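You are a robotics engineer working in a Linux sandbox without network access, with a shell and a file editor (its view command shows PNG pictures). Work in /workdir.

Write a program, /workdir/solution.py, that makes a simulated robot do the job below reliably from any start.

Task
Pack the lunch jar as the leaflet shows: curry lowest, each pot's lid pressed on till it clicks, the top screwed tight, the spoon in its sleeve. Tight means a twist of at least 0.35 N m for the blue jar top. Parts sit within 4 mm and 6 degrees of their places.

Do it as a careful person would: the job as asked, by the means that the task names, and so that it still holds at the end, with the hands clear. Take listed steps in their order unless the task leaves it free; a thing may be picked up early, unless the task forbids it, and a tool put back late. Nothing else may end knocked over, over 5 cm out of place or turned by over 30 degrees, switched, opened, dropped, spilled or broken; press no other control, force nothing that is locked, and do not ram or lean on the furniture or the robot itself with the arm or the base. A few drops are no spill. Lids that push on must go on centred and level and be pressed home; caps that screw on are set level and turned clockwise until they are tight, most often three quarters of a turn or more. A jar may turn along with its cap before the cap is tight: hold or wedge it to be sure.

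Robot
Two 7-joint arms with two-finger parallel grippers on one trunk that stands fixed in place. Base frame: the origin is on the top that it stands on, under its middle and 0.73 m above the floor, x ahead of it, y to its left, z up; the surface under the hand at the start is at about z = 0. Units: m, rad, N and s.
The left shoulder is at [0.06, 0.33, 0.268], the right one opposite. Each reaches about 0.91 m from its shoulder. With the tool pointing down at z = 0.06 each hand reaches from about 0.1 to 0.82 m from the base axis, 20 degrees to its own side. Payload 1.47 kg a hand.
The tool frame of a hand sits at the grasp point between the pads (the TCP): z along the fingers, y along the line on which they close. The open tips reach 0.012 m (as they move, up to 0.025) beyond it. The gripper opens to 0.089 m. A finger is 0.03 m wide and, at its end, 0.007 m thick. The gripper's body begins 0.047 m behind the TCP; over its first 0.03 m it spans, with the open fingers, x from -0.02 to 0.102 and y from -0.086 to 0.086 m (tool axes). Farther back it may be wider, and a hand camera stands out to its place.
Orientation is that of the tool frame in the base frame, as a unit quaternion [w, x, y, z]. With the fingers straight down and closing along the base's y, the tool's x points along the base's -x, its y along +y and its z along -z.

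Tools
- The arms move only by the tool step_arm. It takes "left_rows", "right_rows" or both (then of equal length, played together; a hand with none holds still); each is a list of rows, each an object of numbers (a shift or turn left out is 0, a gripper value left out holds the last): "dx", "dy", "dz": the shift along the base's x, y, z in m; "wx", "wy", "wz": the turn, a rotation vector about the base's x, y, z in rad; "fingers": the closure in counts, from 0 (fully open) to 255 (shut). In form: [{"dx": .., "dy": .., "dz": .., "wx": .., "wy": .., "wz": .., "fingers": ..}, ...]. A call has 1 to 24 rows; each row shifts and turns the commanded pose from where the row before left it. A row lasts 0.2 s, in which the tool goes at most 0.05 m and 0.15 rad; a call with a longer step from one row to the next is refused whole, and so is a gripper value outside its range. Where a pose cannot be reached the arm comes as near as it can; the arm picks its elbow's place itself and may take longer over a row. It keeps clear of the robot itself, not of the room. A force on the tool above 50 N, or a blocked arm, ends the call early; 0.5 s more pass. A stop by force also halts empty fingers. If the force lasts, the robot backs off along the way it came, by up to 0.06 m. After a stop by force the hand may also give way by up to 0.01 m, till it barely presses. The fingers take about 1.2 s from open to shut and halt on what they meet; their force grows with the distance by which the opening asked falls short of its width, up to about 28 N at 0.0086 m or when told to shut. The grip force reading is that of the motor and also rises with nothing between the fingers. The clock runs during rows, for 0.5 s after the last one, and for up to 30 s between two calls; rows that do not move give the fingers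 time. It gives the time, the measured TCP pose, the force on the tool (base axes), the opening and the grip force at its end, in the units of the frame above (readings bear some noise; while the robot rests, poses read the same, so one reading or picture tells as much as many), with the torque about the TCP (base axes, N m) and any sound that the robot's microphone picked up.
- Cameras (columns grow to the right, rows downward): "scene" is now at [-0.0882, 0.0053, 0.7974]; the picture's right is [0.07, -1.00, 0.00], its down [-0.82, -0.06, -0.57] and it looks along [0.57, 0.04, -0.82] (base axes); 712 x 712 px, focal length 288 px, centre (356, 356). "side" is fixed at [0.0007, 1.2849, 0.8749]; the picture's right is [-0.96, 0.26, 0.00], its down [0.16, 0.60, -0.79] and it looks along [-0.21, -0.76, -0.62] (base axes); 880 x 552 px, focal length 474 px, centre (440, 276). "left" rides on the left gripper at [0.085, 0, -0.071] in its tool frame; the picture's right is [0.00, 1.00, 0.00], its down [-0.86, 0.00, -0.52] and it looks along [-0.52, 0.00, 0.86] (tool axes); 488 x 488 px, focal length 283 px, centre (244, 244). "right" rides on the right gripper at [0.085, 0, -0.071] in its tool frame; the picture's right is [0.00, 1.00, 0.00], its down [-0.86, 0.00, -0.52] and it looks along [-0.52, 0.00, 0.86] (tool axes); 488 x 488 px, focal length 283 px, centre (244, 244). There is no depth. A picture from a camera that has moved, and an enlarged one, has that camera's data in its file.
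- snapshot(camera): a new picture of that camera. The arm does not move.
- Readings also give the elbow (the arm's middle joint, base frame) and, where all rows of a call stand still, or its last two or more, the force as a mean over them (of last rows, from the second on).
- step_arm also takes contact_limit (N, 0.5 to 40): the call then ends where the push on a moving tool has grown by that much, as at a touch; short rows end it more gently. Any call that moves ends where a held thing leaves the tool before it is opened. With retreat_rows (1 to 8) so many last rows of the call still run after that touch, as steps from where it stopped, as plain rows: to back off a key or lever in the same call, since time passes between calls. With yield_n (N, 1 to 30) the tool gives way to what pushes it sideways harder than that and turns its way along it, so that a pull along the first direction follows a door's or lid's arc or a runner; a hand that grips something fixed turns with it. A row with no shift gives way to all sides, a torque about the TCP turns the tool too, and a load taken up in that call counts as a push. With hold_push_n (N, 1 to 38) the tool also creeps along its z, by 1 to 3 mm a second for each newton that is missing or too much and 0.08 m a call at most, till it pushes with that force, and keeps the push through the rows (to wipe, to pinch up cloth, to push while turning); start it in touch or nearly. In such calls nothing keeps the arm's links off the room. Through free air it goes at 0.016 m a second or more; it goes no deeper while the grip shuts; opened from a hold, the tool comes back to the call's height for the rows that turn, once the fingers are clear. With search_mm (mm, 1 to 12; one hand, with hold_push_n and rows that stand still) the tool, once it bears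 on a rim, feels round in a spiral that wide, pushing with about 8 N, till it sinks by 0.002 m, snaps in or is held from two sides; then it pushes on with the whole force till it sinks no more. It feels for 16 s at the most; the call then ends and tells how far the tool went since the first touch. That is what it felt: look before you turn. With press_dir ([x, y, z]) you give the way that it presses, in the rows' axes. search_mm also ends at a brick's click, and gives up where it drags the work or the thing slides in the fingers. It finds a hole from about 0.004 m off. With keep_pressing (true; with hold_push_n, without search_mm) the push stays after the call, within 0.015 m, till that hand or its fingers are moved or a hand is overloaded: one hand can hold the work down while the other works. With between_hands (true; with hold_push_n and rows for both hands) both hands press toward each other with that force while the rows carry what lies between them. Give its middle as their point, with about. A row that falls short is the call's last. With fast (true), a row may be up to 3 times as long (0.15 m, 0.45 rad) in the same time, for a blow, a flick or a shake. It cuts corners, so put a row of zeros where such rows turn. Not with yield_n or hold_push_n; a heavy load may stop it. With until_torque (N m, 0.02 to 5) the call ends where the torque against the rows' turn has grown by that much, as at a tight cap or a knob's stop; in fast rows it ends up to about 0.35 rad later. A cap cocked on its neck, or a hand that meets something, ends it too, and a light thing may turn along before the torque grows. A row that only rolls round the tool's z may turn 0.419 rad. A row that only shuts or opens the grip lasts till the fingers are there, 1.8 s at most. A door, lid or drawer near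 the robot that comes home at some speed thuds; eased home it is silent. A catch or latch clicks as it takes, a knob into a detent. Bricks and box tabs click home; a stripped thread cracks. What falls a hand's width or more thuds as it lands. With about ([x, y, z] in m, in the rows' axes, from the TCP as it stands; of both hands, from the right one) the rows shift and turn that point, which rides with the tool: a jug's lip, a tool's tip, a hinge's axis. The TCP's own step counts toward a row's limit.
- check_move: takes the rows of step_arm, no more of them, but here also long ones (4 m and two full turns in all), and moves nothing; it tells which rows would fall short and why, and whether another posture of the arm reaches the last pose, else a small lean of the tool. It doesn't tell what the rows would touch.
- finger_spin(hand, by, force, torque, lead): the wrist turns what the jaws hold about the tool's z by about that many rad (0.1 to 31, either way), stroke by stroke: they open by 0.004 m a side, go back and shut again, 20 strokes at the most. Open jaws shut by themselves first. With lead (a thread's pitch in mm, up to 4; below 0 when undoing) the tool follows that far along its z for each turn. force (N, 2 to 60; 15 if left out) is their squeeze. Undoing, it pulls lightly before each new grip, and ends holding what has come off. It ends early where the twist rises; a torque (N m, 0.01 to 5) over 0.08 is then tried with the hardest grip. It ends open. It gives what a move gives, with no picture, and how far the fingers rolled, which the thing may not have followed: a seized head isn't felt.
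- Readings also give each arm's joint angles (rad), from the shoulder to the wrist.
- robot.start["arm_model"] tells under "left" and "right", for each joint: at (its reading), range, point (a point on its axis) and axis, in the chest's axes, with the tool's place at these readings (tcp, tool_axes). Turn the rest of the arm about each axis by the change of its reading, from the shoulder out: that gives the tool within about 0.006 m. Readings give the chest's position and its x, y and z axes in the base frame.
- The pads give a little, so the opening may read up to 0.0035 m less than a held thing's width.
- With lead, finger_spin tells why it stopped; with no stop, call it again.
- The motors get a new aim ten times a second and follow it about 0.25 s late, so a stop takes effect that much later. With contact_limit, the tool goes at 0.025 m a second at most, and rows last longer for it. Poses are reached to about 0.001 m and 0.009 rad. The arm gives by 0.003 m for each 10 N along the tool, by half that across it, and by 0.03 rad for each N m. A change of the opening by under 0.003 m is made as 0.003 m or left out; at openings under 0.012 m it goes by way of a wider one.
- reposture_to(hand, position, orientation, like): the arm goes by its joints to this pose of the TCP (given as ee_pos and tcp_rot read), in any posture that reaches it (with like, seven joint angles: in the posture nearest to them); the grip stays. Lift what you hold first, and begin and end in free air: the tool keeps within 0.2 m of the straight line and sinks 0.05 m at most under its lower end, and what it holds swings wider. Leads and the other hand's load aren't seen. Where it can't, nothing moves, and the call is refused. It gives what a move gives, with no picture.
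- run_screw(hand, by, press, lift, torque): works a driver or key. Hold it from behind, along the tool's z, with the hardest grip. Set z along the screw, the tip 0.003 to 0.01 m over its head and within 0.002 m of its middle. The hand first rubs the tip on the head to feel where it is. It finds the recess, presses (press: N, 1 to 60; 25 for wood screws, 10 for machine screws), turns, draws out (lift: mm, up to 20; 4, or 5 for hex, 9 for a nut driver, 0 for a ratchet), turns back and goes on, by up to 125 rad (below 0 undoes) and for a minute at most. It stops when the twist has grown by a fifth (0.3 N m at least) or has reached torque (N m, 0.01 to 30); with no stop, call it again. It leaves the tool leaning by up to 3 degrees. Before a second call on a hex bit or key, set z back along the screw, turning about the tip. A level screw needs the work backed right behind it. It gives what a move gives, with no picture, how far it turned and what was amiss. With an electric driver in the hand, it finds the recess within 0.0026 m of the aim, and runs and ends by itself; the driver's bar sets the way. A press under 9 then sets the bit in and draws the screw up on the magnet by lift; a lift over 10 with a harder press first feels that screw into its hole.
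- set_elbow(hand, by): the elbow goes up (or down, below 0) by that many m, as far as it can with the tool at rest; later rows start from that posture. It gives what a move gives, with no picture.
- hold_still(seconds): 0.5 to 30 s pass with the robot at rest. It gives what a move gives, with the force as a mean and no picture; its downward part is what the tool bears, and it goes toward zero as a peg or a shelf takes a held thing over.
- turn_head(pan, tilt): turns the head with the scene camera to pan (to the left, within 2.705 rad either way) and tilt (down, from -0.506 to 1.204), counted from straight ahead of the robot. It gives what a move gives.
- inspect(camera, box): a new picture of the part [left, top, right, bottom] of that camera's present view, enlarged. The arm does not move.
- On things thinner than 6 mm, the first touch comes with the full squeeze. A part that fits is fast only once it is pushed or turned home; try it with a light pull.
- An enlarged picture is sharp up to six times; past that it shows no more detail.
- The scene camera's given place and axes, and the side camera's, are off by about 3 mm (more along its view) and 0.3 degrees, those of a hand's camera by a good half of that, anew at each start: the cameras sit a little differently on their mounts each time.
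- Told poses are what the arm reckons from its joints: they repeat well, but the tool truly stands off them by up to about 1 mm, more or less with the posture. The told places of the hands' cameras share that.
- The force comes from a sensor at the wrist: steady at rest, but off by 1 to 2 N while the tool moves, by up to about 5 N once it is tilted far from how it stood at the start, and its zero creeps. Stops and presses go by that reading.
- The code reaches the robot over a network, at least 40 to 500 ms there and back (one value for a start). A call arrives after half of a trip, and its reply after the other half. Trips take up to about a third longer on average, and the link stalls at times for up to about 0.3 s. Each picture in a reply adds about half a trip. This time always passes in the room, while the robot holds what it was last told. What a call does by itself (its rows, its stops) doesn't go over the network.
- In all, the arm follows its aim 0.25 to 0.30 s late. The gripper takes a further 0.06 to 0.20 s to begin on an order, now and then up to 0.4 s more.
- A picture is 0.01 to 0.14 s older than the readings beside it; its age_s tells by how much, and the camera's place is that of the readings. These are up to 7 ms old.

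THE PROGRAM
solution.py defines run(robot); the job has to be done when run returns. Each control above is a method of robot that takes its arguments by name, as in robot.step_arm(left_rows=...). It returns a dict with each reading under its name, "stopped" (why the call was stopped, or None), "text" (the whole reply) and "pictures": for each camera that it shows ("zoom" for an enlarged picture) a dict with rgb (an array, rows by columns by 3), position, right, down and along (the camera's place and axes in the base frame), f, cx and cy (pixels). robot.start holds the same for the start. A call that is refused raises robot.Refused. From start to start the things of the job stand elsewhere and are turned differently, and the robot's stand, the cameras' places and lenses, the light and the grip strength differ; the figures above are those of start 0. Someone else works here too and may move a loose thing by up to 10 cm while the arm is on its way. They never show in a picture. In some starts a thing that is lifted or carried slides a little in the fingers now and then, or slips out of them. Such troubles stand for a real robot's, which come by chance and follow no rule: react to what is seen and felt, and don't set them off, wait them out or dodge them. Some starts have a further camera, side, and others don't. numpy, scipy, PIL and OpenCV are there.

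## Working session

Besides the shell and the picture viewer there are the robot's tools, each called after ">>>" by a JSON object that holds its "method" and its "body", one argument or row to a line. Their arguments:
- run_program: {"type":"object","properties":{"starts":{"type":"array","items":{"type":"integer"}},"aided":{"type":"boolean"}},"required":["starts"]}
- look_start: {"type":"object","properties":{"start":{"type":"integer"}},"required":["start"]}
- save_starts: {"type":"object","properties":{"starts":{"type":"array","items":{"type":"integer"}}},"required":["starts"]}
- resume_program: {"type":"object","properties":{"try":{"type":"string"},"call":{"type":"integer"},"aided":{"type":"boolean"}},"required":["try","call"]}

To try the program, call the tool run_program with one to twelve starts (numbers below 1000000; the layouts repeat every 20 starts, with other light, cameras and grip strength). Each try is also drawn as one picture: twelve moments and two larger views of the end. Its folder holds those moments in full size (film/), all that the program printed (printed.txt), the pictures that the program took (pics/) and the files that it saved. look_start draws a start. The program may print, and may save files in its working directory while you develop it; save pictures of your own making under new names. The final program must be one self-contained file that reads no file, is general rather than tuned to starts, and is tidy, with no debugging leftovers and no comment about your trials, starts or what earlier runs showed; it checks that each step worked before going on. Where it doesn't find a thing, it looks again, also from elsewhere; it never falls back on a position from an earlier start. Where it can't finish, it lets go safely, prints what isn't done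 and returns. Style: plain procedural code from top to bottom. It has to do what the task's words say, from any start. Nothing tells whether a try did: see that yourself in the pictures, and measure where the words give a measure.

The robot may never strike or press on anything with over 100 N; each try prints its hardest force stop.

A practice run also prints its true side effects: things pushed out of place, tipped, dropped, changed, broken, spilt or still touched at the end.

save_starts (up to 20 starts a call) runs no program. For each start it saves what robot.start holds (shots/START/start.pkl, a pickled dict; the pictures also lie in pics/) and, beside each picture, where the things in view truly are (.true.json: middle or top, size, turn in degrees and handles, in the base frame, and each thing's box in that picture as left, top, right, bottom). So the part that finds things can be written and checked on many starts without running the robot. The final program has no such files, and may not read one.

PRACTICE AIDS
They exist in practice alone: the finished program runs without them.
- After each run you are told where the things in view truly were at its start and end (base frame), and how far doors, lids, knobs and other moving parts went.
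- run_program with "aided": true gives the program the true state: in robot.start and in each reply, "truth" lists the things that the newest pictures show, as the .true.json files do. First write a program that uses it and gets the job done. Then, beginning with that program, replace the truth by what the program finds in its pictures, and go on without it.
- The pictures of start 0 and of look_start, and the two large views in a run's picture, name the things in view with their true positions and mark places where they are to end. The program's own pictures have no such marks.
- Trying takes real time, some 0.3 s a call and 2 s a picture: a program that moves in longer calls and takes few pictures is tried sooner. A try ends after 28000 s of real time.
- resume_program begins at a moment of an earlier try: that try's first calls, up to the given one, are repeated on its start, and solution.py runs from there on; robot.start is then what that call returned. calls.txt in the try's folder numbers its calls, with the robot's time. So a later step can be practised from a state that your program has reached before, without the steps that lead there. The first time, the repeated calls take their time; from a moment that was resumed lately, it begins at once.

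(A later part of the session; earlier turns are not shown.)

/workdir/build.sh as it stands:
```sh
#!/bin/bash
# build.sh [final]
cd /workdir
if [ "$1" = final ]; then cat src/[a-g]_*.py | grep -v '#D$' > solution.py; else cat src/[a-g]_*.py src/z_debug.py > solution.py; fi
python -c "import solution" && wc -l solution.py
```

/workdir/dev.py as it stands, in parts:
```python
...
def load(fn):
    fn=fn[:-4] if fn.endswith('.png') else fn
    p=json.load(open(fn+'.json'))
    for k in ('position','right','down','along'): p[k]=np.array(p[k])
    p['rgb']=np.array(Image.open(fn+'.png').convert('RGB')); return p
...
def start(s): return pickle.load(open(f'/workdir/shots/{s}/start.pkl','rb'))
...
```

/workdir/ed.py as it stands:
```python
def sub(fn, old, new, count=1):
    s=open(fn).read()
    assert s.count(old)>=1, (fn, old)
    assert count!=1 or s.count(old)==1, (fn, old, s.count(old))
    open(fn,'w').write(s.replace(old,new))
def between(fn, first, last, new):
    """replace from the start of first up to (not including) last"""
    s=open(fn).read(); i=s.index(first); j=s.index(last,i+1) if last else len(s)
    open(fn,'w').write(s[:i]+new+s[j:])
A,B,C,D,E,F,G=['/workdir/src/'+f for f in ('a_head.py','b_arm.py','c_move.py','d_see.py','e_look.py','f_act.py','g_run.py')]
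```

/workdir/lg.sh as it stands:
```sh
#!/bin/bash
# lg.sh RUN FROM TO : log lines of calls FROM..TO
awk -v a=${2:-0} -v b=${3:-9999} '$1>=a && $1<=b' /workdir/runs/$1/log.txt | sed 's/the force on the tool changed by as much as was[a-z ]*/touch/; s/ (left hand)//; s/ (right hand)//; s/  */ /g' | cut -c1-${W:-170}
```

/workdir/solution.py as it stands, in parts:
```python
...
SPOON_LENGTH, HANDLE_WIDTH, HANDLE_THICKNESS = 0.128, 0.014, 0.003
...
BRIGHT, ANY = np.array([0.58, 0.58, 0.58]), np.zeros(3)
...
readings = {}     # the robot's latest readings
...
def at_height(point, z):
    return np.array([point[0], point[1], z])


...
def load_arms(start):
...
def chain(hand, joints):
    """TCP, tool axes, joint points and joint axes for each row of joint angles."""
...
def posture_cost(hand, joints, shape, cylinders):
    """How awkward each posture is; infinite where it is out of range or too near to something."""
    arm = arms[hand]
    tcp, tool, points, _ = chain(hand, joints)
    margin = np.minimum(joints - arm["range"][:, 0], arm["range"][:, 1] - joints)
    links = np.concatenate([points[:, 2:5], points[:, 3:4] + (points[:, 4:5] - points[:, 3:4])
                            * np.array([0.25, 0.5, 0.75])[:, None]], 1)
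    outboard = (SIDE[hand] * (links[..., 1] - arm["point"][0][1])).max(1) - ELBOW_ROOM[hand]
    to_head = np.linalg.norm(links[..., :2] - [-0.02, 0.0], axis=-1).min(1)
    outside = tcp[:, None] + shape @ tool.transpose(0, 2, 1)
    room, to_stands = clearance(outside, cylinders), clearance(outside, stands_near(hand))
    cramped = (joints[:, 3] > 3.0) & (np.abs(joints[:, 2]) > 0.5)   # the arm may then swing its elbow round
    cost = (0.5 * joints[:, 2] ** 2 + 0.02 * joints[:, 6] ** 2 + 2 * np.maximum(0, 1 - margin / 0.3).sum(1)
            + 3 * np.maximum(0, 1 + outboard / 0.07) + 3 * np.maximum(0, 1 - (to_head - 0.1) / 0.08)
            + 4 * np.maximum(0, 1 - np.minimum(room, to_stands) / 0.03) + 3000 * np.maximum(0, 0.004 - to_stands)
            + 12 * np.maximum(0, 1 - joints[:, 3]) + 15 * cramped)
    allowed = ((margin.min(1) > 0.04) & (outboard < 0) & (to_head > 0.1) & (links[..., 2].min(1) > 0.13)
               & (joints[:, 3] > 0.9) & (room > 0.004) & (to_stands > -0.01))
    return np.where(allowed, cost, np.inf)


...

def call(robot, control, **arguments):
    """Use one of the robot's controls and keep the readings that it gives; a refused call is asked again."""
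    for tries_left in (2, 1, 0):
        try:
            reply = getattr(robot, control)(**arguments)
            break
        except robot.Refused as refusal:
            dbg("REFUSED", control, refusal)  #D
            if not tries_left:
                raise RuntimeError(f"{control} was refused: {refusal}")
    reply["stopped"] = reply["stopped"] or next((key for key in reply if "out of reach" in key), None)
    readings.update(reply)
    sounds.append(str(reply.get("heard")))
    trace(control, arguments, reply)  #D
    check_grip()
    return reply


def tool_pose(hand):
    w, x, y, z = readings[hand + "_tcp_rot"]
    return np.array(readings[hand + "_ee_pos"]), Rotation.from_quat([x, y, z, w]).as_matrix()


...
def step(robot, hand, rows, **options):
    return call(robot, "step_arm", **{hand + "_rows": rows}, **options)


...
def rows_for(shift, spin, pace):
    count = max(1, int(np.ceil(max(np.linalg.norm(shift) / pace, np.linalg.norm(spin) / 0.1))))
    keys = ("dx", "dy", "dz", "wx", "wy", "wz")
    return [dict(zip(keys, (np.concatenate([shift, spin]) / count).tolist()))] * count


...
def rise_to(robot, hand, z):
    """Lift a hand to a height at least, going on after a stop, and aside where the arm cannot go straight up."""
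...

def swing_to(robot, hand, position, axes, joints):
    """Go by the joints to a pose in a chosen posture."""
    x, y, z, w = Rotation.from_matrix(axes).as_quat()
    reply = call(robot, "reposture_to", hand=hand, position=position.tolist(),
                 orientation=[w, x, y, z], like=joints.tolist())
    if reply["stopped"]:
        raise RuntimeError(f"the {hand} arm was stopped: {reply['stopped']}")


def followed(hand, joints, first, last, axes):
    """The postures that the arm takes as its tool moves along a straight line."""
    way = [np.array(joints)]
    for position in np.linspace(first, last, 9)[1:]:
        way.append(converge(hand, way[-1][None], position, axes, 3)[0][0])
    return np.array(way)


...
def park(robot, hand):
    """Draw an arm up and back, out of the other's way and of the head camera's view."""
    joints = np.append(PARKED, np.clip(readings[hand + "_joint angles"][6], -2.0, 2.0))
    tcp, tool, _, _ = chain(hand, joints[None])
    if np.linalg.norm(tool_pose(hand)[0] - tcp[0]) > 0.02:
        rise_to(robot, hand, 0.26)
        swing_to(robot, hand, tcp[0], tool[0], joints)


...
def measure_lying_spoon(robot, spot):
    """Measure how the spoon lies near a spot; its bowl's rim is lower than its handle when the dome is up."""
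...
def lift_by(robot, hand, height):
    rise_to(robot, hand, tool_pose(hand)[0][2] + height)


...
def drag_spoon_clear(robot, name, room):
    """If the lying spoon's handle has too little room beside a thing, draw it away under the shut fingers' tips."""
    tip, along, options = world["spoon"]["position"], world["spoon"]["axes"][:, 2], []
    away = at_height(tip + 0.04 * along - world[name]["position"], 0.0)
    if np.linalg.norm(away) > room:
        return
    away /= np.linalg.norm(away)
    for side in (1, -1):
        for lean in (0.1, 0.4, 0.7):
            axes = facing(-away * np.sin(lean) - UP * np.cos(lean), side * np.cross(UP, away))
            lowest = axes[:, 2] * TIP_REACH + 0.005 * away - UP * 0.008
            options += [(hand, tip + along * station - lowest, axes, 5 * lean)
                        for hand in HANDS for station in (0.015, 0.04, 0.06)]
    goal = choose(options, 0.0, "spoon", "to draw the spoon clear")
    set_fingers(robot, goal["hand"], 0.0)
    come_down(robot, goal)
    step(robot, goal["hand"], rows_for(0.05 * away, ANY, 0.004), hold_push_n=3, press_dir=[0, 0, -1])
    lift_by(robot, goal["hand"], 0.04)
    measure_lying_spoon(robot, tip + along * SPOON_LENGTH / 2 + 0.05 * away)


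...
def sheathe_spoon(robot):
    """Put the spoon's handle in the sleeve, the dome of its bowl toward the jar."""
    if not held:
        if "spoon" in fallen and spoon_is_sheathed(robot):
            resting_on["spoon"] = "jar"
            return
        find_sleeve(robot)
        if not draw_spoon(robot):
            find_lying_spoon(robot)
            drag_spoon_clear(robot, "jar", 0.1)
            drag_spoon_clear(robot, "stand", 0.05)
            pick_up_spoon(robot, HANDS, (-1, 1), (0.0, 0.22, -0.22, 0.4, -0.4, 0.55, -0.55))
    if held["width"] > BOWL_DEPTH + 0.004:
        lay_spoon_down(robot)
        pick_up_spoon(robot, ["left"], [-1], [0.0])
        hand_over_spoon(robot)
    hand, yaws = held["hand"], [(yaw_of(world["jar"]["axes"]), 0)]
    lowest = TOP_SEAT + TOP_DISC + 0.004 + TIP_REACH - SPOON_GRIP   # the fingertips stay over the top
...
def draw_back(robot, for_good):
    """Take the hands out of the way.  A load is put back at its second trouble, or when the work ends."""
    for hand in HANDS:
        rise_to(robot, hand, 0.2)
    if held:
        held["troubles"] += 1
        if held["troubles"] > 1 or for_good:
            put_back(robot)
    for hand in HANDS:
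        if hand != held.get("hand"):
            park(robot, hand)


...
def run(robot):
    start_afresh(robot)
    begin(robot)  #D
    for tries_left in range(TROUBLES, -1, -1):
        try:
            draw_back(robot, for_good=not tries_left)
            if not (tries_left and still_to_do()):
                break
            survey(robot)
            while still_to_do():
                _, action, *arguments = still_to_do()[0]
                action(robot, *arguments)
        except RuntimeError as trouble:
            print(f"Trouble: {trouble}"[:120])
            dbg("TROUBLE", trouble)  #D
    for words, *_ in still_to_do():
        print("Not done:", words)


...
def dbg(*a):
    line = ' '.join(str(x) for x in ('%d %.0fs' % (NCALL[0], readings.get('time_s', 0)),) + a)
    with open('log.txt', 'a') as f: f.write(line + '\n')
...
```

```bash
cd /workdir
python - <<'E'
from ed import *
between(C,'def call(robot','    reply["stopped"] = reply','''def call(robot, control, **arguments):
    """Use one of the robot's controls and keep the readings that it gives."""
    reply = getattr(robot, control)(**arguments)
''')
between(C,'def swing_to(','def followed(','''def swing_to(robot, hand, position, axes, joints, halvings=2):
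    """Go by the joints to a pose in a chosen posture; in halves, where the robot finds no way all at once."""
    x, y, z, w = Rotation.from_matrix(axes).as_quat()
    try:
        call(robot, "reposture_to", hand=hand, position=position.tolist(), orientation=[w, x, y, z],
             like=joints.tolist())
    except robot.Refused:
        dbg("REFUSED", halvings, np.round(readings[hand + "_joint angles"], 2), joints.round(2))  #D
        middle = (joints + readings[hand + "_joint angles"]) / 2
        tcp, tool, _, _ = chain(hand, middle[None])
        if not halvings or tcp[0, 2] < min(position[2], tool_pose(hand)[0][2]) - 0.03:
            raise
        swing_to(robot, hand, tcp[0], tool[0], middle, halvings - 1)
        swing_to(robot, hand, position, axes, joints, halvings - 1)
    if readings["stopped"]:
        raise RuntimeError(f"the {hand} arm was stopped: {readings['stopped']}")


''')
sub(G,'except RuntimeError as trouble:','except (RuntimeError, robot.Refused) as trouble:')
sub(B,'''    cramped = (joints[:, 3] > 3.0) & (np.abs(joints[:, 2]) > 0.5)   # the arm may then swing its elbow round
''','''    cramped = (joints[:, 3] > 3.0) & (np.abs(joints[:, 2]) > 0.5)   # the arm may then swing its elbow round
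    bent_back = joints[:, 5] < 0.1                                  # and then its wrist
''')
sub(B,"+ 15 * cramped)","+ 15 * cramped + 10 * bent_back)")
E
./build.sh && python - <<'E'
import pickle,json
s=pickle.load(open('/workdir/shots/0/start.pkl','rb'))
import numpy as np
m=json.dumps({'arm_model':s['arm_model'],'chest position':s['chest position']},default=lambda a:np.asarray(a).tolist())
open('/workdir/solution.py','a').write('''

def run(robot):
    readings.update(robot.start); load_arms(%s)
    print(readings['right_joint angles'], readings['right_ee_pos'])
    park(robot, 'right')
    print(readings['right_joint angles'], readings['right_ee_pos'], readings['right_gripper_width'])
    print(open('log.txt').read())
'''%m)
E
tail -3 runs/059_start311/calls.txt | cut -c1-100; sed -n '599,608p' runs/059_start311/calls.txt | cut -c1-100
```

```text
1604 solution.py
605 1226.5 s turn_head
606 1226.8 s snapshot
607 1227.1 s inspect
599 1210.3 s step_arm
600 1211.8 s step_arm
601 1214.7 s step_arm
602 1216.6 s turn_head
603 1216.8 s snapshot
604 1217.2 s inspect
605 1226.5 s turn_head
606 1226.8 s snapshot
607 1227.1 s inspect
```

>>> {"method": "resume_program", "body": {
  "try": "059_start311",
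  "call": 601
}}

```text
start 311: the program crashed; ended at 1217 s after 0 calls; force stops 0; side effects: none; picture: runs/060_start311/film.png
truly, at the start (base frame, m): lunch jar middle [0.338, 0.064, 0.064], turned 8.0 degrees; yellow curry pot middle [0.289, 0.185, 0.032], turned -90.0 degrees; green rice pot middle [0.419, 0.184, 0.03], turned -90.0 degrees; red relish pot middle [0.287, -0.085, 0.025], turned -90.0 degrees; lunch spoon middle [0.416, -0.206, 0.076], turned -90.0 degrees; yellow pot lid middle [0.266, 0.341, 0.019], turned 140.0 degrees; green pot lid middle [0.404, 0.305, 0.019], turned 166.0 degrees; red pot lid middle [0.212, -0.213, 0.017], turned 23.0 degrees; blue jar top middle [0.417, -0.086, 0.039], turned -90.0 degrees; lunch jar leaflet middle [0.625, 0.3, 0.133], turned -88.0 degrees; hand mill leaflet middle [0.627, -0.17, 0.133], turned -90.0 degrees; beech board middle [0.353, 0.059, 0.021], turned -90.0 degrees
truly, at the end (base frame, m): lunch jar middle [0.338, 0.065, 0.064], turned 9.0 degrees; yellow curry pot middle [0.331, 0.064, 0.04], turned 159.0 degrees; green rice pot middle [0.331, 0.064, 0.082], turned -50.0 degrees; red relish pot middle [0.331, 0.064, 0.117], turned -81.0 degrees; lunch spoon middle [0.372, -0.187, 0.015], turned 3.0 degrees; yellow pot lid middle [0.331, 0.064, 0.057], turned -170.0 degrees; green pot lid middle [0.331, 0.064, 0.097], turned -170.0 degrees; red pot lid middle [0.331, 0.064, 0.127], turned 10.0 degrees; blue jar top middle [0.331, 0.064, 0.131], turned -83.0 degrees; beech board middle [0.353, 0.059, 0.021], turned -90.0 degrees; hand mill leaflet middle [0.627, -0.17, 0.133], turned -90.0 degrees
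olution.py")["run"](Robot())
  File "solution.py", line 1608, in run
    readings.update(robot.start); load_arms({"arm_model": {"left": {"at": [1.07163, -0.45867, -0.41033, 2.14885, -0.17994, 1.42087, -2.41414], "range": [[-3.05433, 3.05433], [-2.02458, 2.05949], [-3.05433, 3.05433], [-0.05236, 3.15905], [-3.05433, 3.05433], [-1.65806, 3.10669], [-3.05433, 3.05433]], "point": [[0.06, 0.33, 0.0], [0.06, 0.33, 0.0], [-0.0021, 0.4439, 0.2627], [0.0369, 0.416, 0.2841], [0.3077, 0.1938, 0.3081], [0.3077, 0.1938, 0.3081], [0.3645, 0.1433, 0.2111]], "axis": [[0.0, 0.0, -1.0], [0.8779, 0.4788, 0.0], [0.212, -0.3888, -0.8966], [0.6338, 0.7531, -0.1767], [-0.7389, 0.657, 0.1499], [0.6645, 0.7473, 0.0003], [0.0003, -0.0006, 1.0]], "slides": [false, false, false, false, false, false, false], "tcp": [0.3645, 0.1434, 0.0613], "tool_axes": [[-1.0, -0.0005, 0.0003], [-0.0005, 1.0, 0.0006], [-0.0003, 0.0006, -1.0]]}, "right": {"at": [1.07984, -0.59428, -0.42377, 2.15251, -0.23248, 1.54287, -2.41431], "range": [[-3.05433, 3.05433], [-2.02458, 2.05949], [-3.05433, 3.05433], [-0.05236, 3.15905], [-3.05433, 3.05433], [-1.65806, 3.10669], [-3.05433, 3.05433]], "point": [[0.06, -0.33, 0.0], [0.06, -0.33, 0.0], [-0.0173, -0.4747, 0.2428], [0.0204, -0.4499, 0.2696], [0.2892, -0.2337, 0.3351], [0.2892, -0.2337, 0.3351], [0.3459, -0.1831, 0.238]], "axis": [[0.0, 0.0, 1.0], [-0.8819, 0.4715, 0.0], [-0.264, -0.4938, 0.8286], [-0.6433, 0.7302, 0.2302], [0.7455, 0.6659, -0.0289], [-0.6661, 0.7458, 0.0], [-0.0006, -0.0006, -1.0]], "slides": [false, false, false, false, false, false, false], "tcp": [0.3458, -0.1832, 0.0882], "tool_axes": [[-1.0, -0.0018, 0.0006], [-0.0018, 1.0, -0.0006], [-0.0006, -0.0006, -1.0]]}}, "chest position": [0.0001, -0.0001, 0.2681]})
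                                                                                                                                                                                                                                                                                                                                                                                                                                                                                                                                                                                                                                                                                                ^^^^^
NameError: name 'false' is not defined. Did you mean: 'False'?
```

```bash
cd /workdir && echo "false = False" >> solution.py && python -c "import solution"
```

```text
(no output)
```

>>> {"method": "resume_program", "body": {
  "try": "059_start311",
  "call": 601
}}

```text
start 311: the program crashed; ended at 1223 s after 2 calls; force stops 0; side effects: none; picture: runs/061_start311/film.png
truly, at the start (base frame, m): lunch jar middle [0.338, 0.064, 0.064], turned 8.0 degrees; yellow curry pot middle [0.289, 0.185, 0.032], turned -90.0 degrees; green rice pot middle [0.419, 0.184, 0.03], turned -90.0 degrees; red relish pot middle [0.287, -0.085, 0.025], turned -90.0 degrees; lunch spoon middle [0.416, -0.206, 0.076], turned -90.0 degrees; yellow pot lid middle [0.266, 0.341, 0.019], turned 140.0 degrees; green pot lid middle [0.404, 0.305, 0.019], turned 166.0 degrees; red pot lid middle [0.212, -0.213, 0.017], turned 23.0 degrees; blue jar top middle [0.417, -0.086, 0.039], turned -90.0 degrees; lunch jar leaflet middle [0.625, 0.3, 0.133], turned -88.0 degrees; hand mill leaflet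 middle [0.627, -0.17, 0.133], turned -90.0 degrees; beech board middle [0.353, 0.059, 0.021], turned -90.0 degrees
truly, at the end (base frame, m): lunch jar middle [0.338, 0.065, 0.064], turned 9.0 degrees; lunch spoon middle [0.372, -0.187, 0.015], turned 3.0 degrees; blue jar top middle [0.331, 0.064, 0.131], turned -83.0 degrees
[1.442, -0.201, -0.452, 2.283, 2.635, -0.569, -2.435] [0.3484, -0.0516, 0.2176]
[0.002, -0.794, 0.0, 1.292, 0.0, 1.707, -2.002] [0.2268, -0.3298, 0.7642] 0.0
Traceback (most recent call last):
  File "solution.py", line 1612, in run
    print(open('log.txt').read())
          ~~~~^^^^^^^^^^^
FileNotFoundError: [Errno 2] No such file or directory: 'log.txt'
```

```bash
cd /workdir && python - <<'E'
s=open('solution.py').read()
i=s.index("    park(robot, 'right')\n    print(readings['right_joint")
s=s[:i]+'''    dbg('go')
    first = np.array(readings['right_joint angles'])
    for j, z in (([0.56, 0.15, 0, 2.93, -0.06, -0.49, -0.01], 0.2175), (first, None), ([0.73,0.2,0.2,2.86,0.41,-0.48,-0.13], 0.19)):
        j = np.array(j); tcp, tool, _, _ = chain('right', j[None])
        over = at_height(tcp[0], z or tcp[0, 2]); last = followed('right', j, tcp[0], over, tool[0])[-1]
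        path = chain('right', np.linspace(readings['right_joint angles'], last, 5))[0]
        print('path', path.round(2).tolist(), last.round(2))
        try:
            swing_to(robot, 'right', over, tool[0], last)
        except robot.Refused as e:
            print('refused', e)
        print(readings['right_joint angles'], readings['right_ee_pos'])
    print(open('log.txt').read())
false = False
'''
open('solution.py','w').write(s)
E
```

```text
(no output)
```

>>> {"method": "resume_program", "body": {
  "try": "059_start311",
  "call": 601
}}

```text
start 311: the program ran to its end; ended at 1227 s after 3 calls; force stops 0; side effects: none; picture: runs/062_start311/film.png
truly, at the start (base frame, m): lunch jar middle [0.338, 0.064, 0.064], turned 8.0 degrees; yellow curry pot middle [0.289, 0.185, 0.032], turned -90.0 degrees; green rice pot middle [0.419, 0.184, 0.03], turned -90.0 degrees; red relish pot middle [0.287, -0.085, 0.025], turned -90.0 degrees; lunch spoon middle [0.416, -0.206, 0.076], turned -90.0 degrees; yellow pot lid middle [0.266, 0.341, 0.019], turned 140.0 degrees; green pot lid middle [0.404, 0.305, 0.019], turned 166.0 degrees; red pot lid middle [0.212, -0.213, 0.017], turned 23.0 degrees; blue jar top middle [0.417, -0.086, 0.039], turned -90.0 degrees; lunch jar leaflet middle [0.625, 0.3, 0.133], turned -88.0 degrees; hand mill leaflet middle [0.627, -0.17, 0.133], turned -90.0 degrees; beech board middle [0.353, 0.059, 0.021], turned -90.0 degrees
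truly, at the end (base frame, m): lunch jar middle [0.338, 0.065, 0.064], turned 9.0 degrees; lunch spoon middle [0.372, -0.187, 0.015], turned 3.0 degrees; blue jar top middle [0.331, 0.064, 0.131], turned -83.0 degrees; beech board middle [0.353, 0.059, 0.021], turned -90.0 degrees; hand mill leaflet middle [0.627, -0.17, 0.133], turned -90.0 degrees
[1.442, -0.201, -0.452, 2.283, 2.635, -0.569, -2.435] [0.3484, -0.0516, 0.2176]
path [[0.35, -0.05, 0.22], [0.45, -0.07, 0.27], [0.47, -0.06, 0.31], [0.43, -0.06, 0.29], [0.38, -0.11, 0.22]] [ 0.75 -0.61 -0.2   2.84 -0.24  0.36  0.12]
[0.733, -0.611, -0.187, 2.843, -0.211, 0.349, 0.096] [0.3831, -0.1148, 0.2172]
path [[0.38, -0.12, 0.22], [0.43, -0.06, 0.29], [0.47, -0.06, 0.31], [0.45, -0.07, 0.27], [0.35, -0.05, 0.22]] [ 1.44 -0.2  -0.45  2.28  2.64 -0.57 -2.44]
[1.456, -0.206, -0.457, 2.29, 2.616, -0.571, -2.412] [0.3479, -0.0523, 0.2178]
path [[0.35, -0.05, 0.22], [0.35, -0.05, 0.21], [0.35, -0.05, 0.21], [0.35, -0.05, 0.2], [0.35, -0.05, 0.19]] [ 0.8  -0.14  0.1   2.31  2.86 -0.46 -2.65]
[0.824, -0.134, 0.07, 2.306, 2.85, -0.457, -2.644] [0.3493, -0.0515, 0.1898]
0 1217s go
```

```bash
cd /workdir && python - <<'E'
from ed import *
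sub(G,"        rise_to(robot, hand, 0.2)\n","        rise_to(robot, hand, 0.26)\n")
E
./build.sh && cat tail_spoon.py >> solution.py && python -c "import solution"; W=150 ./lg.sh 059_start304 347 470 | grep -E "lying|plan to (draw|pick|lay)|TROUBLE|down" | head -14;  W=150 ./lg.sh 059_start309 494 530 | grep -E "lying|plan to (draw|pick|lay)|TROUBLE|down" | head
```

```text
1604 solution.py
373 709s lying [ 0.26 -0.0376 0.0152] yaw 144.0 tilt 87.5 score 0.99 slope -2.5 | err [ 0.1 1. -3.5] true yaw 143 tilt 89
373 709s plan to draw the spoon clear left 7.1 [ 0.51 0.7 1. 2.1 -0.92 1.51 1.49] tilt 40
377 727s down [-0.0005 0.0004 0.0004] [-0.4, -0.1, 0.7]
388 747s lying [ 0.2478 -0.0536 0.015 ] yaw 144.1 tilt 87.7 score 0.98 slope -2.3 | err [ 0.4 1.7 -3.6] true yaw 142 tilt 89
388 747s TROUBLE no hand has room to pick up the spoon
412 785s lying [ 0.2474 -0.0556 0.014 ] yaw 142.3 tilt 87.9 score 1.14 slope -2.1 | err [ 0.2 -0. -4.3] true yaw 142 tilt 89
412 785s plan to draw the spoon clear left 4.3 [ 0.92 0.31 0.4 2.26 -0.52 0.95 1.11] tilt 23
418 808s down [ 0.0008 -0.0002 -0.0002] [-0.4, -0.1, 0.7]
427 825s lying [ 0.2379 -0.0697 0.0137] yaw 141.3 tilt 88.0 score 0.95 slope -2.0 | err [ 0.2 2.3 -4.6] true yaw 142 tilt 89
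427 825s plan to pick up the spoon left 4.3 [ 1.23 0.12 0. 2.56 -0. 0.46 0.57] tilt 0
430 838s down [-0. -0.0007 0.0613] [-1.2, -1.0, 0.2]
431 838s TROUBLE the fingers met something at the spoon
461 882s lying [ 0.2372 -0.0701 0.0145] yaw 142.4 tilt 87.5 score 0.98 slope -2.5 | err [-0.3 2.1 -4.2] true yaw 142 tilt 89
461 882s plan to pick up the spoon right 5.9 [ 1.16 -0.05 0. 2.77 -0. 0.42 1.82] tilt 0
519 1076s lying [ 0.2664 -0.0193 0.0141] yaw 147.4 tilt 88.3 score 1.15 slope -1.7 | err [-0.2 0.6 -3.8] true yaw 147 tilt 89
519 1076s TROUBLE no hand has room to pick up the spoon
```

```bash
cd /workdir && python - <<'E'
from ed import *
sub(F,'''    """If the lying spoon's handle has too little room beside a thing, draw it away under the shut fingers' tips."""''','''    """If the lying spoon's handle has too little room beside a thing, draw it along the board under shut fingers."""''')
sub(F,'''    step(robot, goal["hand"], rows_for(0.05 * away, ANY, 0.004), hold_push_n=3, press_dir=[0, 0, -1])
    lift_by(robot, goal["hand"], 0.04)
    measure_lying_spoon(robot, tip + along * SPOON_LENGTH / 2 + 0.05 * away)
''','''    shift = np.array([0.0, np.copysign(0.07, away[1]), 0.0])
    step(robot, goal["hand"], rows_for(shift, ANY, 0.004), hold_push_n=3, press_dir=[0, 0, -1])
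    lift_by(robot, goal["hand"], 0.04)
    measure_lying_spoon(robot, tip + along * SPOON_LENGTH / 2 + shift)
''')
sub(F,'drag_spoon_clear(robot, "jar", 0.1)','drag_spoon_clear(robot, "jar", 0.125)')
E
./build.sh && cat tail_spoon.py >> solution.py && python -c "import solution"
```

```text
1605 solution.py
```

>>> {"method": "run_program", "body": {
  "starts": [301,302,304,305,309,311],
  "aided": true
}}

```text
start 301: the program ran to its end; ended at 1363 s after 716 calls; force stops 0; side effects: none; picture: runs/063_start301/film.png
truly, at the start (base frame, m): lunch jar middle [0.339, -0.062, 0.064], turned -165.0 degrees; yellow curry pot middle [0.235, 0.075, 0.032], turned -90.0 degrees; green rice pot middle [0.415, 0.067, 0.03], turned 93.0 degrees; red relish pot middle [0.235, -0.195, 0.025], turned -90.0 degrees; lunch spoon middle [0.365, -0.314, 0.076], turned -90.0 degrees; yellow pot lid middle [0.245, 0.252, 0.019], turned 59.0 degrees; green pot lid middle [0.414, 0.243, 0.019], turned -91.0 degrees; red pot lid middle [0.267, -0.351, 0.019], turned 6.0 degrees; blue jar top middle [0.391, -0.198, 0.039], turned -84.0 degrees; hand mill leaflet middle [0.577, -0.27, 0.133], turned -90.0 degrees; lunch jar leaflet middle [0.577, 0.17, 0.133], turned -90.0 degrees; beech board middle [0.3, -0.05, 0.021], turned -90.0 degrees
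truly, at the end (base frame, m): lunch jar middle [0.341, -0.061, 0.064], turned -164.0 degrees; yellow curry pot middle [0.349, -0.06, 0.04], turned -134.0 degrees; green rice pot middle [0.348, -0.059, 0.082], turned -132.0 degrees; red relish pot middle [0.347, -0.059, 0.117], turned 46.0 degrees; lunch spoon middle [0.343, -0.132, 0.015], turned 170.0 degrees; yellow pot lid middle [0.349, -0.06, 0.057], turned 16.0 degrees; green pot lid middle [0.348, -0.059, 0.097], turned 15.0 degrees; red pot lid middle [0.347, -0.059, 0.127], turned -165.0 degrees; blue jar top middle [0.347, -0.059, 0.131], turned -51.0 degrees
Trouble: the green lid is not where it was
Trouble: the green pot caught in the jar
Trouble: no hand has room to pick up the spoon
Trouble: no hand has room to pick up the spoon
Trouble: no hand has room to pick up the spoon
Trouble: no hand has room to pick up the spoon
Trouble: no hand has room to pick up the spoon
Trouble: no hand has room to pick up the spoon
Trouble: no hand has room to pick up the spoon
Trouble: no hand has room to pick up the spoon
Trouble: no hand has room to pick up the spoon
Trouble: no hand has room to pick up the spoon
Not done: put the spoon in its sleeve

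start 302: the program ran to its end; ended at 1334 s after 678 calls; force stops 0; side effects: none; picture: runs/063_start302/film.png
truly, at the start (base frame, m): lunch jar middle [0.315, 0.043, 0.064], turned -90.0 degrees; yellow curry pot middle [0.285, 0.175, 0.032], turned -90.0 degrees; green rice pot middle [0.442, 0.078, 0.03], turned -24.0 degrees; red relish pot middle [0.285, -0.095, 0.025], turned -90.0 degrees; lunch spoon middle [0.415, -0.214, 0.076], turned -90.0 degrees; yellow pot lid middle [0.23, 0.286, 0.019], turned -170.0 degrees; green pot lid middle [0.457, 0.282, 0.019], turned 90.0 degrees; red pot lid middle [0.207, -0.223, 0.016], turned -79.0 degrees; blue jar top middle [0.439, -0.121, 0.039], turned -171.0 degrees; hand mill leaflet middle [0.627, -0.17, 0.133], turned -90.0 degrees; beech board middle [0.35, 0.05, 0.021], turned -90.0 degrees; lunch jar leaflet middle [0.629, 0.314, 0.133], turned -90.0 degrees
truly, at the end (base frame, m): lunch jar middle [0.315, 0.043, 0.064], turned -88.0 degrees; yellow curry pot middle [0.315, 0.05, 0.04], turned -88.0 degrees; green rice pot middle [0.314, 0.048, 0.082], turned -141.0 degrees; red relish pot middle [0.315, 0.048, 0.117], turned 2.0 degrees; lunch spoon middle [0.317, -0.009, 0.088], turned -88.0 degrees; green pot lid middle [0.314, 0.048, 0.097], turned -87.0 degrees; red pot lid middle [0.315, 0.048, 0.127], turned 92.0 degrees; blue jar top middle [0.315, 0.05, 0.131], turned -131.0 degrees

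start 304: the program ran to its end; ended at 1372 s after 761 calls; force stops 0; side effects: none; picture: runs/063_start304/film.png
truly, at the start (base frame, m): lunch jar middle [0.265, 0.043, 0.064], turned -90.0 degrees; yellow curry pot middle [0.235, 0.175, 0.032], turned -90.0 degrees; green rice pot middle [0.398, 0.194, 0.03], turned -52.0 degrees; red relish pot middle [0.235, -0.095, 0.025], turned -90.0 degrees; lunch spoon middle [0.365, -0.214, 0.076], turned -90.0 degrees; yellow pot lid middle [0.228, 0.311, 0.019], turned 86.0 degrees; green pot lid middle [0.345, 0.334, 0.019], turned 12.0 degrees; red pot lid middle [0.24, -0.253, 0.019], turned -141.0 degrees; blue jar top middle [0.365, -0.095, 0.039], turned -90.0 degrees; lunch jar leaflet middle [0.577, 0.27, 0.133], turned -90.0 degrees; hand mill leaflet middle [0.577, -0.17, 0.133], turned -90.0 degrees; beech board middle [0.3, 0.05, 0.021], turned -90.0 degrees
truly, at the end (base frame, m): lunch jar middle [0.265, 0.045, 0.064], turned -92.0 degrees; yellow curry pot middle [0.266, 0.052, 0.04], turned -93.0 degrees; green rice pot middle [0.266, 0.052, 0.082], turned -114.0 degrees; red relish pot middle [0.266, 0.052, 0.117], turned -122.0 degrees; lunch spoon middle [0.45, -0.231, 0.003], turned -99.0 degrees; yellow pot lid middle [0.266, 0.052, 0.057], turned 88.0 degrees; green pot lid middle [0.266, 0.052, 0.097], turned -92.0 degrees; red pot lid middle [0.266, 0.052, 0.127], turned 88.0 degrees; blue jar top middle [0.265, 0.052, 0.131], turned -60.0 degrees
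Trouble: no hand has room to pick up the spoon
Trouble: no hand has room to pick up the spoon
Trouble: no hand has room to pick up the spoon
Trouble: no hand has room to pick up the spoon
Trouble: no hand has room to pick up the spoon
Trouble: no hand has room to pick up the spoon
Trouble: no hand has room to pick up the spoon
Trouble: no hand has room to pick up the spoon
Trouble: no hand has room to pick up the spoon
Trouble: no hand has room to pick up the spoon
Not done: put the spoon in its sleeve

start 305: the program ran to its end; ended at 1397 s after 753 calls; force stops 0; side effects: none; picture: runs/063_start305/film.png
truly, at the start (base frame, m): lunch jar middle [0.315, -0.057, 0.064], turned -90.0 degrees; yellow curry pot middle [0.285, 0.075, 0.032], turned -90.0 degrees; green rice pot middle [0.448, -0.055, 0.03], turned -158.0 degrees; red relish pot middle [0.285, -0.195, 0.025], turned -90.0 degrees; lunch spoon middle [0.415, -0.314, 0.076], turned -90.0 degrees; yellow pot lid middle [0.319, 0.247, 0.019], turned -19.0 degrees; green pot lid middle [0.444, 0.274, 0.019], turned 91.0 degrees; red pot lid middle [0.306, -0.352, 0.019], turned -147.0 degrees; blue jar top middle [0.415, -0.195, 0.039], turned -90.0 degrees; hand mill leaflet middle [0.627, -0.27, 0.133], turned -90.0 degrees; beech board middle [0.35, -0.05, 0.021], turned -90.0 degrees; lunch jar leaflet middle [0.627, 0.214, 0.133], turned -92.0 degrees
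truly, at the end (base frame, m): lunch jar middle [0.315, -0.056, 0.064], turned -91.0 degrees; yellow curry pot middle [0.316, -0.048, 0.04], turned -91.0 degrees; green rice pot middle [0.316, -0.05, 0.082], turned 111.0 degrees; red relish pot middle [0.316, -0.049, 0.117], turned -92.0 degrees; lunch spoon middle [0.503, -0.02, 0.003], turned -94.0 degrees; yellow pot lid middle [0.316, -0.048, 0.057], turned 89.0 degrees; green pot lid middle [0.316, -0.05, 0.097], turned -91.0 degrees; red pot lid middle [0.316, -0.049, 0.127], turned -92.0 degrees; blue jar top middle [0.315, -0.049, 0.131], turned -54.0 degrees
Trouble: the spoon slipped from the fingers
Trouble: no hand has room to pick up the spoon
Trouble: no hand has room to pick up the spoon
Trouble: no hand has room to pick up the spoon
Trouble: no hand has room to pick up the spoon
Trouble: no hand has room to pick up the spoon
Trouble: no hand has room to pick up the spoon
Trouble: no hand has room to pick up the spoon
Trouble: no hand has room to pick up the spoon
Trouble: no hand has room to pick up the spoon
Not done: put the spoon in its sleeve

start 309: the program ran to its end; ended at 849 s after 482 calls; force stops 0; side effects: none; picture: runs/063_start309/film.png
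truly, at the start (base frame, m): lunch jar middle [0.265, 0.093, 0.064], turned -90.0 degrees; yellow curry pot middle [0.235, 0.225, 0.032], turned -90.0 degrees; green rice pot middle [0.4, 0.202, 0.03], turned -145.0 degrees; red relish pot middle [0.235, -0.045, 0.025], turned -90.0 degrees; lunch spoon middle [0.365, -0.164, 0.076], turned -90.0 degrees; yellow pot lid middle [0.201, 0.408, 0.019], turned -54.0 degrees; green pot lid middle [0.341, 0.417, 0.019], turned -61.0 degrees; red pot lid middle [0.272, -0.182, 0.019], turned -69.0 degrees; blue jar top middle [0.365, -0.045, 0.039], turned -90.0 degrees; hand mill leaflet middle [0.577, -0.12, 0.133], turned -90.0 degrees; lunch jar leaflet middle [0.577, 0.32, 0.133], turned -90.0 degrees; beech board middle [0.3, 0.1, 0.021], turned -90.0 degrees
truly, at the end (base frame, m): lunch jar middle [0.267, 0.093, 0.064], turned -92.0 degrees; yellow curry pot middle [0.267, 0.099, 0.04], turned -63.0 degrees; green rice pot middle [0.267, 0.099, 0.083], turned 62.0 degrees; red relish pot middle [0.267, 0.1, 0.118], turned -123.0 degrees; lunch spoon middle [0.139, 0.033, 0.003], turned 110.0 degrees; yellow pot lid middle [0.267, 0.1, 0.058], turned 87.0 degrees; green pot lid middle [0.267, 0.099, 0.098], turned 87.0 degrees; red pot lid middle [0.267, 0.1, 0.128], turned -93.0 degrees; blue jar top middle [0.267, 0.1, 0.131], turned -57.0 degrees
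Trouble: the left hand has no clear way
Trouble: the left hand has no clear way
Trouble: the right hand has no clear way
Trouble: the left hand has no clear way
Trouble: the right hand has no clear way
Trouble: the left hand has no clear way
Trouble: the right hand has no clear way
Trouble: the left hand has no clear way
Trouble: the right hand has no clear way
Trouble: the left hand has no clear way
Not done: put the spoon in its sleeve

start 311: the program ran to its end; ended at 1354 s after 665 calls; force stops 0; side effects: none; picture: runs/063_start311/film.png
truly, at the start (base frame, m): lunch jar middle [0.338, 0.064, 0.064], turned 8.0 degrees; yellow curry pot middle [0.289, 0.185, 0.032], turned -90.0 degrees; green rice pot middle [0.419, 0.184, 0.03], turned -90.0 degrees; red relish pot middle [0.287, -0.085, 0.025], turned -90.0 degrees; lunch spoon middle [0.416, -0.206, 0.076], turned -90.0 degrees; yellow pot lid middle [0.266, 0.341, 0.019], turned 140.0 degrees; green pot lid middle [0.404, 0.305, 0.019], turned 166.0 degrees; red pot lid middle [0.212, -0.213, 0.017], turned 23.0 degrees; blue jar top middle [0.417, -0.086, 0.039], turned -90.0 degrees; lunch jar leaflet middle [0.625, 0.3, 0.133], turned -88.0 degrees; hand mill leaflet middle [0.627, -0.17, 0.133], turned -90.0 degrees; beech board middle [0.353, 0.059, 0.021], turned -90.0 degrees
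truly, at the end (base frame, m): lunch jar middle [0.338, 0.065, 0.064], turned 7.0 degrees; yellow curry pot middle [0.332, 0.065, 0.04], turned -173.0 degrees; green rice pot middle [0.332, 0.064, 0.082], turned -53.0 degrees; red relish pot middle [0.331, 0.064, 0.117], turned -83.0 degrees; lunch spoon middle [0.389, 0.071, 0.088], turned 8.0 degrees; yellow pot lid middle [0.332, 0.065, 0.057], turned 7.0 degrees; green pot lid middle [0.332, 0.064, 0.097], turned -172.0 degrees; red pot lid middle [0.331, 0.064, 0.127], turned 8.0 degrees; blue jar top middle [0.331, 0.064, 0.131], turned -59.0 degrees
Trouble: the yellow lid is not where it was
```

```bash
cd /workdir && for s in 301 302 304 305 309 311; do echo "== $s"; grep -E "LET FALL|RESULT|draw the spoon|slipped|REFUSED" runs/063_start$s/log.txt | tr -s ' ' | cut -c1-90; done; for s in 301 304; do W=130 ./lg.sh 063_start$s 440 760 | grep -E "lying|plan to (draw|pick|lay)" | awk '!s[$3 substr($5,1,4) substr($6,1,5)]++' | tail -4; done; cat runs/0{59,63}_start*/log.txt | grep snap | grep -c stopped;  cat runs/0{59,63}_start*/log.txt | grep -c snap
```

```text
== 301
154 262s REFUSED 2 [ 0.84 0.02 0.09 1.92 0. 1.19 -1.94] [ 0. -0.8 0. 1.3 0. 1.7 -1.93]
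301 536s LET FALL 0.1 [ 0.2842 -0.0837 0.2537]
326 570s plan to draw the spoon clear right 7.3 [ 0.85 -0.17 -0.2 2.93 2.31 0.38 1.96] til
351 624s REFUSED 2 [ 0.8 0.02 0.13 1.92 -0. 1.2 -1.92] [ 0. -0.8 0. 1.3 0. 1.7 -1.92]
366 652s plan to draw the spoon clear right 7.8 [ 0.79 -0.12 -0.2 2.89 2.22 0.4 2.01] tilt
407 742s plan to draw the spoon clear right 7.1 [ 0.47 -0.08 0. 2.86 1.97 0.48 2.11] tilt 
446 821s plan to draw the spoon clear left 8.1 [ 1.15 0.86 0.2 1.39 -0.54 1.54 1.14] tilt 
489 904s plan to draw the spoon clear left 9.6 [ 1.23 0.93 0. 1.25 -0.44 1.53 -2.14] tilt 
534 990s plan to draw the spoon clear left 8.6 [ 1.26 0.88 0. 1.33 -0.43 1.51 1.03] tilt 4
574 1069s plan to draw the spoon clear right 11.1 [ 0.8 -0.18 -0.2 2.95 2.16 0.41 -1.13] t
613 1150s plan to draw the spoon clear right 11.6 [ 0.73 -0.12 -0.2 2.9 2.07 0.44 -1.09] t
652 1233s plan to draw the spoon clear right 11.7 [ 0.47 -0.07 0. 2.85 1.97 0.48 -1.04] ti
691 1309s plan to draw the spoon clear left 12.9 [ 1.15 0.86 0.2 1.37 -0.53 1.55 -2. ] til
714 1363s RESULT False ([0.343, -0.132, 0.015], 170.0, 89) -164.0
== 302
281 514s LET FALL 0.1 [ 0.3234 -0.0397 0.2537]
308 554s plan to draw the spoon clear right 6.8 [0.53 0.21 0. 2.48 1.13 0.79 2.23] tilt 40
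377 722s RESULT True ([0.317, -0.009, 0.088], -88.0, 2) -88.0
384 733s LET FALL 0.1 [ 0.3166 -0.0384 0.2538]
409 769s plan to draw the spoon clear right 2.4 [ 0.58 0.29 0. 2.3 0.67 0.68 -0.57] tilt 2
477 926s RESULT True ([0.317, -0.009, 0.088], -87.0, 2) -88.0
484 938s LET FALL 0.95 [ 0.3807 -0.1875 0.2535]
507 967s plan to draw the spoon clear right 3.3 [ 0.43 -0.02 0. 2.57 -0.18 0.6 0.13] tilt 
576 1124s RESULT True ([0.318, -0.009, 0.088], -87.0, 2) -88.0
583 1134s LET FALL 0.1 [ 0.3185 -0.0163 0.2537]
610 1178s plan to draw the spoon clear right 4.4 [ 0.66 0.21 0. 2.42 0.76 0.59 -0.52] tilt
678 1333s RESULT True ([0.317, -0.009, 0.088], -88.0, 2) -88.0
== 304
284 511s LET FALL 0.9 [ 0.2831 -0.0794 0.2535]
297 526s REFUSED 2 [-0.01 -0.8 -0. 1.3 0.01 1.7 0.73] [ 0.36 -0.44 0. 2.61 -0. 0.97 1.62]
365 674s RESULT True ([0.263, -0.006, 0.088], -92.0, 2) -92.0
373 689s LET FALL 0.95 [ 0.3788 -0.1901 0.2527]
386 704s RESULT True ([0.262, -0.008, 0.088], -92.0, 0) -92.0
393 716s LET FALL 0.1 [ 0.2725 -0.0245 0.2536]
418 752s plan to draw the spoon clear right 2.4 [ 0.68 0.15 0. 2.5 0.79 0.57 -0.53] tilt 2
488 939s RESULT True ([0.263, -0.008, 0.088], -92.0, 0) -92.0
495 953s LET FALL 0.95 [ 0.3597 -0.2164 0.2535]
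760 1372s RESULT False ([0.45, -0.231, 0.003], -99.0, 89) -92.0
== 305
276 501s LET FALL 0.1 [ 0.3212 -0.1324 0.2539]
301 535s plan to draw the spoon clear right 4.2 [ 0.5 -0.21 0.2 2.95 1.4 0.25 -0.32] tilt 
369 699s RESULT True ([0.315, -0.108, 0.088], -91.0, 2) -91.0
376 711s LET FALL 0.05 [ 0.3294 -0.1259 0.2535]
401 746s plan to draw the spoon clear right 2.4 [ 0.36 0.11 0. 2.53 0.64 0.69 -0.74] tilt 
470 915s RESULT True ([0.315, -0.108, 0.088], -91.0, 2) -91.0
477 927s LET FALL 0.1 [ 0.3134 -0.1342 0.2532]
504 974s plan to draw the spoon clear right 3.2 [ 0.38 -0.01 0. 2.69 0.73 0.62 -0.71] tilt
525 1034s TROUBLE the spoon slipped from the fingers
753 1396s RESULT False ([0.503, -0.02, 0.003], -94.0, 89) -91.0
== 309
285 570s LET FALL 0.1 [0.2514 0.0462 0.2534]
450 805s REFUSED 2 [-0.03 -0.8 -0. 1.3 0.02 1.7 1.74] [ 0.5 -0.36 -0. 2.54 0. 0.96 2.06]
481 848s RESULT False ([0.139, 0.033, 0.003], 110.0, 89) -92.0
== 311
298 552s LET FALL 0.9 [ 0.4557 -0.161 0.254 ]
323 594s plan to draw the spoon clear right 3.8 [ 0.47 0.04 0. 2.61 -0.2 0.52 0.38] tilt 6
390 759s RESULT True ([0.389, 0.072, 0.088], 8.0, 2) 7.0
397 774s LET FALL 0.95 [ 0.4024 -0.1771 0.2529]
478 950s RESULT True ([0.389, 0.072, 0.088], 8.0, 2) 7.0
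485 963s LET FALL 0.1 [0.4047 0.0515 0.2536]
566 1139s RESULT True ([0.389, 0.071, 0.088], 7.0, 2) 7.0
573 1153s LET FALL 0.15 [0.4087 0.0324 0.2533]
598 1191s plan to draw the spoon clear right 3.0 [ 0.62 0.34 0. 2.2 0.61 0.74 -0.6 ] tilt 
665 1353s RESULT True ([0.389, 0.071, 0.088], 8.0, 2) 7.0
446 821s lying [ 0.28 -0.1198 0.013 ] yaw 169.5 tilt 87.5 score 1.10 slope 2.5 | err [ 1. 1.1 -0.3] true yaw 170 tilt 89
446 821s plan to draw the spoon clear left 8.1 [ 1.15 0.86 0.2 1.39 -0.54 1.54 1.14] tilt 40
464 864s lying [ 0.2805 -0.1209 0.0149] yaw 170.6 tilt 88.6 score 1.21 slope 1.4 | err [1.6 0.2 0.5] true yaw 170 tilt 89
508 948s lying [ 0.2797 -0.1202 0.0144] yaw 171.0 tilt 88.4 score 1.10 slope 1.6 | err [0.7 0.7 0.2] true yaw 170 tilt 89
450 839s lying [ 0.389 -0.1075 0.0136] yaw 18.4 tilt 88.3 score 1.22 slope 1.7 | err [ 0.2 -0.2 -0.5] true yaw 18 tilt 89
450 839s plan to pick up the spoon left 1.3 [ 1. 0.49 0. 1.97 -0. 0.68 1.31] tilt 0
520 990s lying [ 0.44 -0.2946 0.0012] yaw -99.2 tilt 87.9 score 1.04 slope 2.1 | err [ 0.2 -0.4 -0.5] true yaw -99 tilt 89
544 1028s lying [ 0.4399 -0.2946 0.001 ] yaw -99.4 tilt 88.1 score 1.03 slope 1.9 | err [ 0.2 -0.4 -0.9] true yaw -99 tilt 89
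0
36
```

```bash
cd /workdir && W=150 ./lg.sh 063_start301 326 470 | grep -E "lying|plan to (draw|pick|lay)|down|stopped|UNLIKE" | head -20
```

```text
326 570s lying [ 0.2798 -0.1116 0.0144] yaw 168.1 tilt 86.8 score 1.15 slope 3.1 | err [ 1.5 -0.2 1.9] true yaw 169 tilt 89
326 570s plan to draw the spoon clear right 7.3 [ 0.85 -0.17 -0.2 2.93 2.31 0.38 1.96] tilt 40
328 579s UNLIKE right [ 0.46 -1.08 0.12 3.07 0.8 0.69 3.61] [ 1.32 -0.73 -0.62 2.61 2.88 -0.5 1.31]
330 590s step_arm ['stopped in row 17: touch'] [0.2903, -0.1239, 0.0384] [0.0, -0.2, 1.1] 0.0
330 590s down [ 0.0002 0.0001 -0.0026] [0.0, -0.2, 1.1]
339 608s lying [ 0.2793 -0.1131 0.0144] yaw 170.7 tilt 88.3 score 1.18 slope 1.7 | err [ 1.2 -0.5 0.3] true yaw 170 tilt 89
366 652s lying [ 0.2787 -0.112 0.0161] yaw 169.6 tilt 89.0 score 1.11 slope 1.0 | err [0.6 0.4 1.3] true yaw 170 tilt 89
366 652s plan to draw the spoon clear right 7.8 [ 0.79 -0.12 -0.2 2.89 2.22 0.4 2.01] tilt 40
370 665s UNLIKE right [ 0.48 -0.95 0.04 3.02 0.77 0.61 3.56] [ 1.4 -0.72 -0.74 2.56 2.83 -0.51 1.31]
372 677s step_arm ['stopped in row 17: touch'] [0.3143, -0.128, 0.0389] [0.2, -0.1, 0.6] 0.0
372 677s down [ 0.0008 0.0007 -0.0023] [0.2, -0.1, 0.6]
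382 699s lying [ 0.2798 -0.1197 0.0146] yaw 169.7 tilt 88.2 score 1.11 slope 1.8 | err [0.7 0.9 0.7] true yaw 170 tilt 89
388 715s UNLIKE left [ 0.94 0.05 -0. 2.01 -0. 1.07 -1.93] [ 0.78 0.05 0.15 2.01 -0. 1.07 -1.93]
391 717s UNLIKE left [ 0.93 0.06 0. 2.01 -0. 1.07 -1.94] [ 0.78 0.06 0.15 2.01 -0. 1.07 -1.93]
407 742s lying [ 0.2803 -0.1207 0.015 ] yaw 169.4 tilt 87.1 score 1.14 slope 2.9 | err [ 1.2 -0. 2.2] true yaw 170 tilt 89
407 742s plan to draw the spoon clear right 7.1 [ 0.47 -0.08 0. 2.86 1.97 0.48 2.11] tilt 40
409 750s UNLIKE right [ 0.31 -0.82 0.07 2.92 0.89 0.73 3.29] [-0.29 -0.95 0.55 2.87 1.24 1.13 3.06]
411 761s step_arm ['stopped in row 17: touch'] [0.3355, -0.1404, 0.0391] [0.1, 0.0, 0.4] 0.0
411 761s down [ 0. 0.0006 -0.0022] [0.1, 0.0, 0.4]
420 781s lying [ 0.2803 -0.121 0.0146] yaw 170.1 tilt 88.7 score 1.20 slope 1.3 | err [1.4 0.2 0.1] true yaw 170 tilt 89
```

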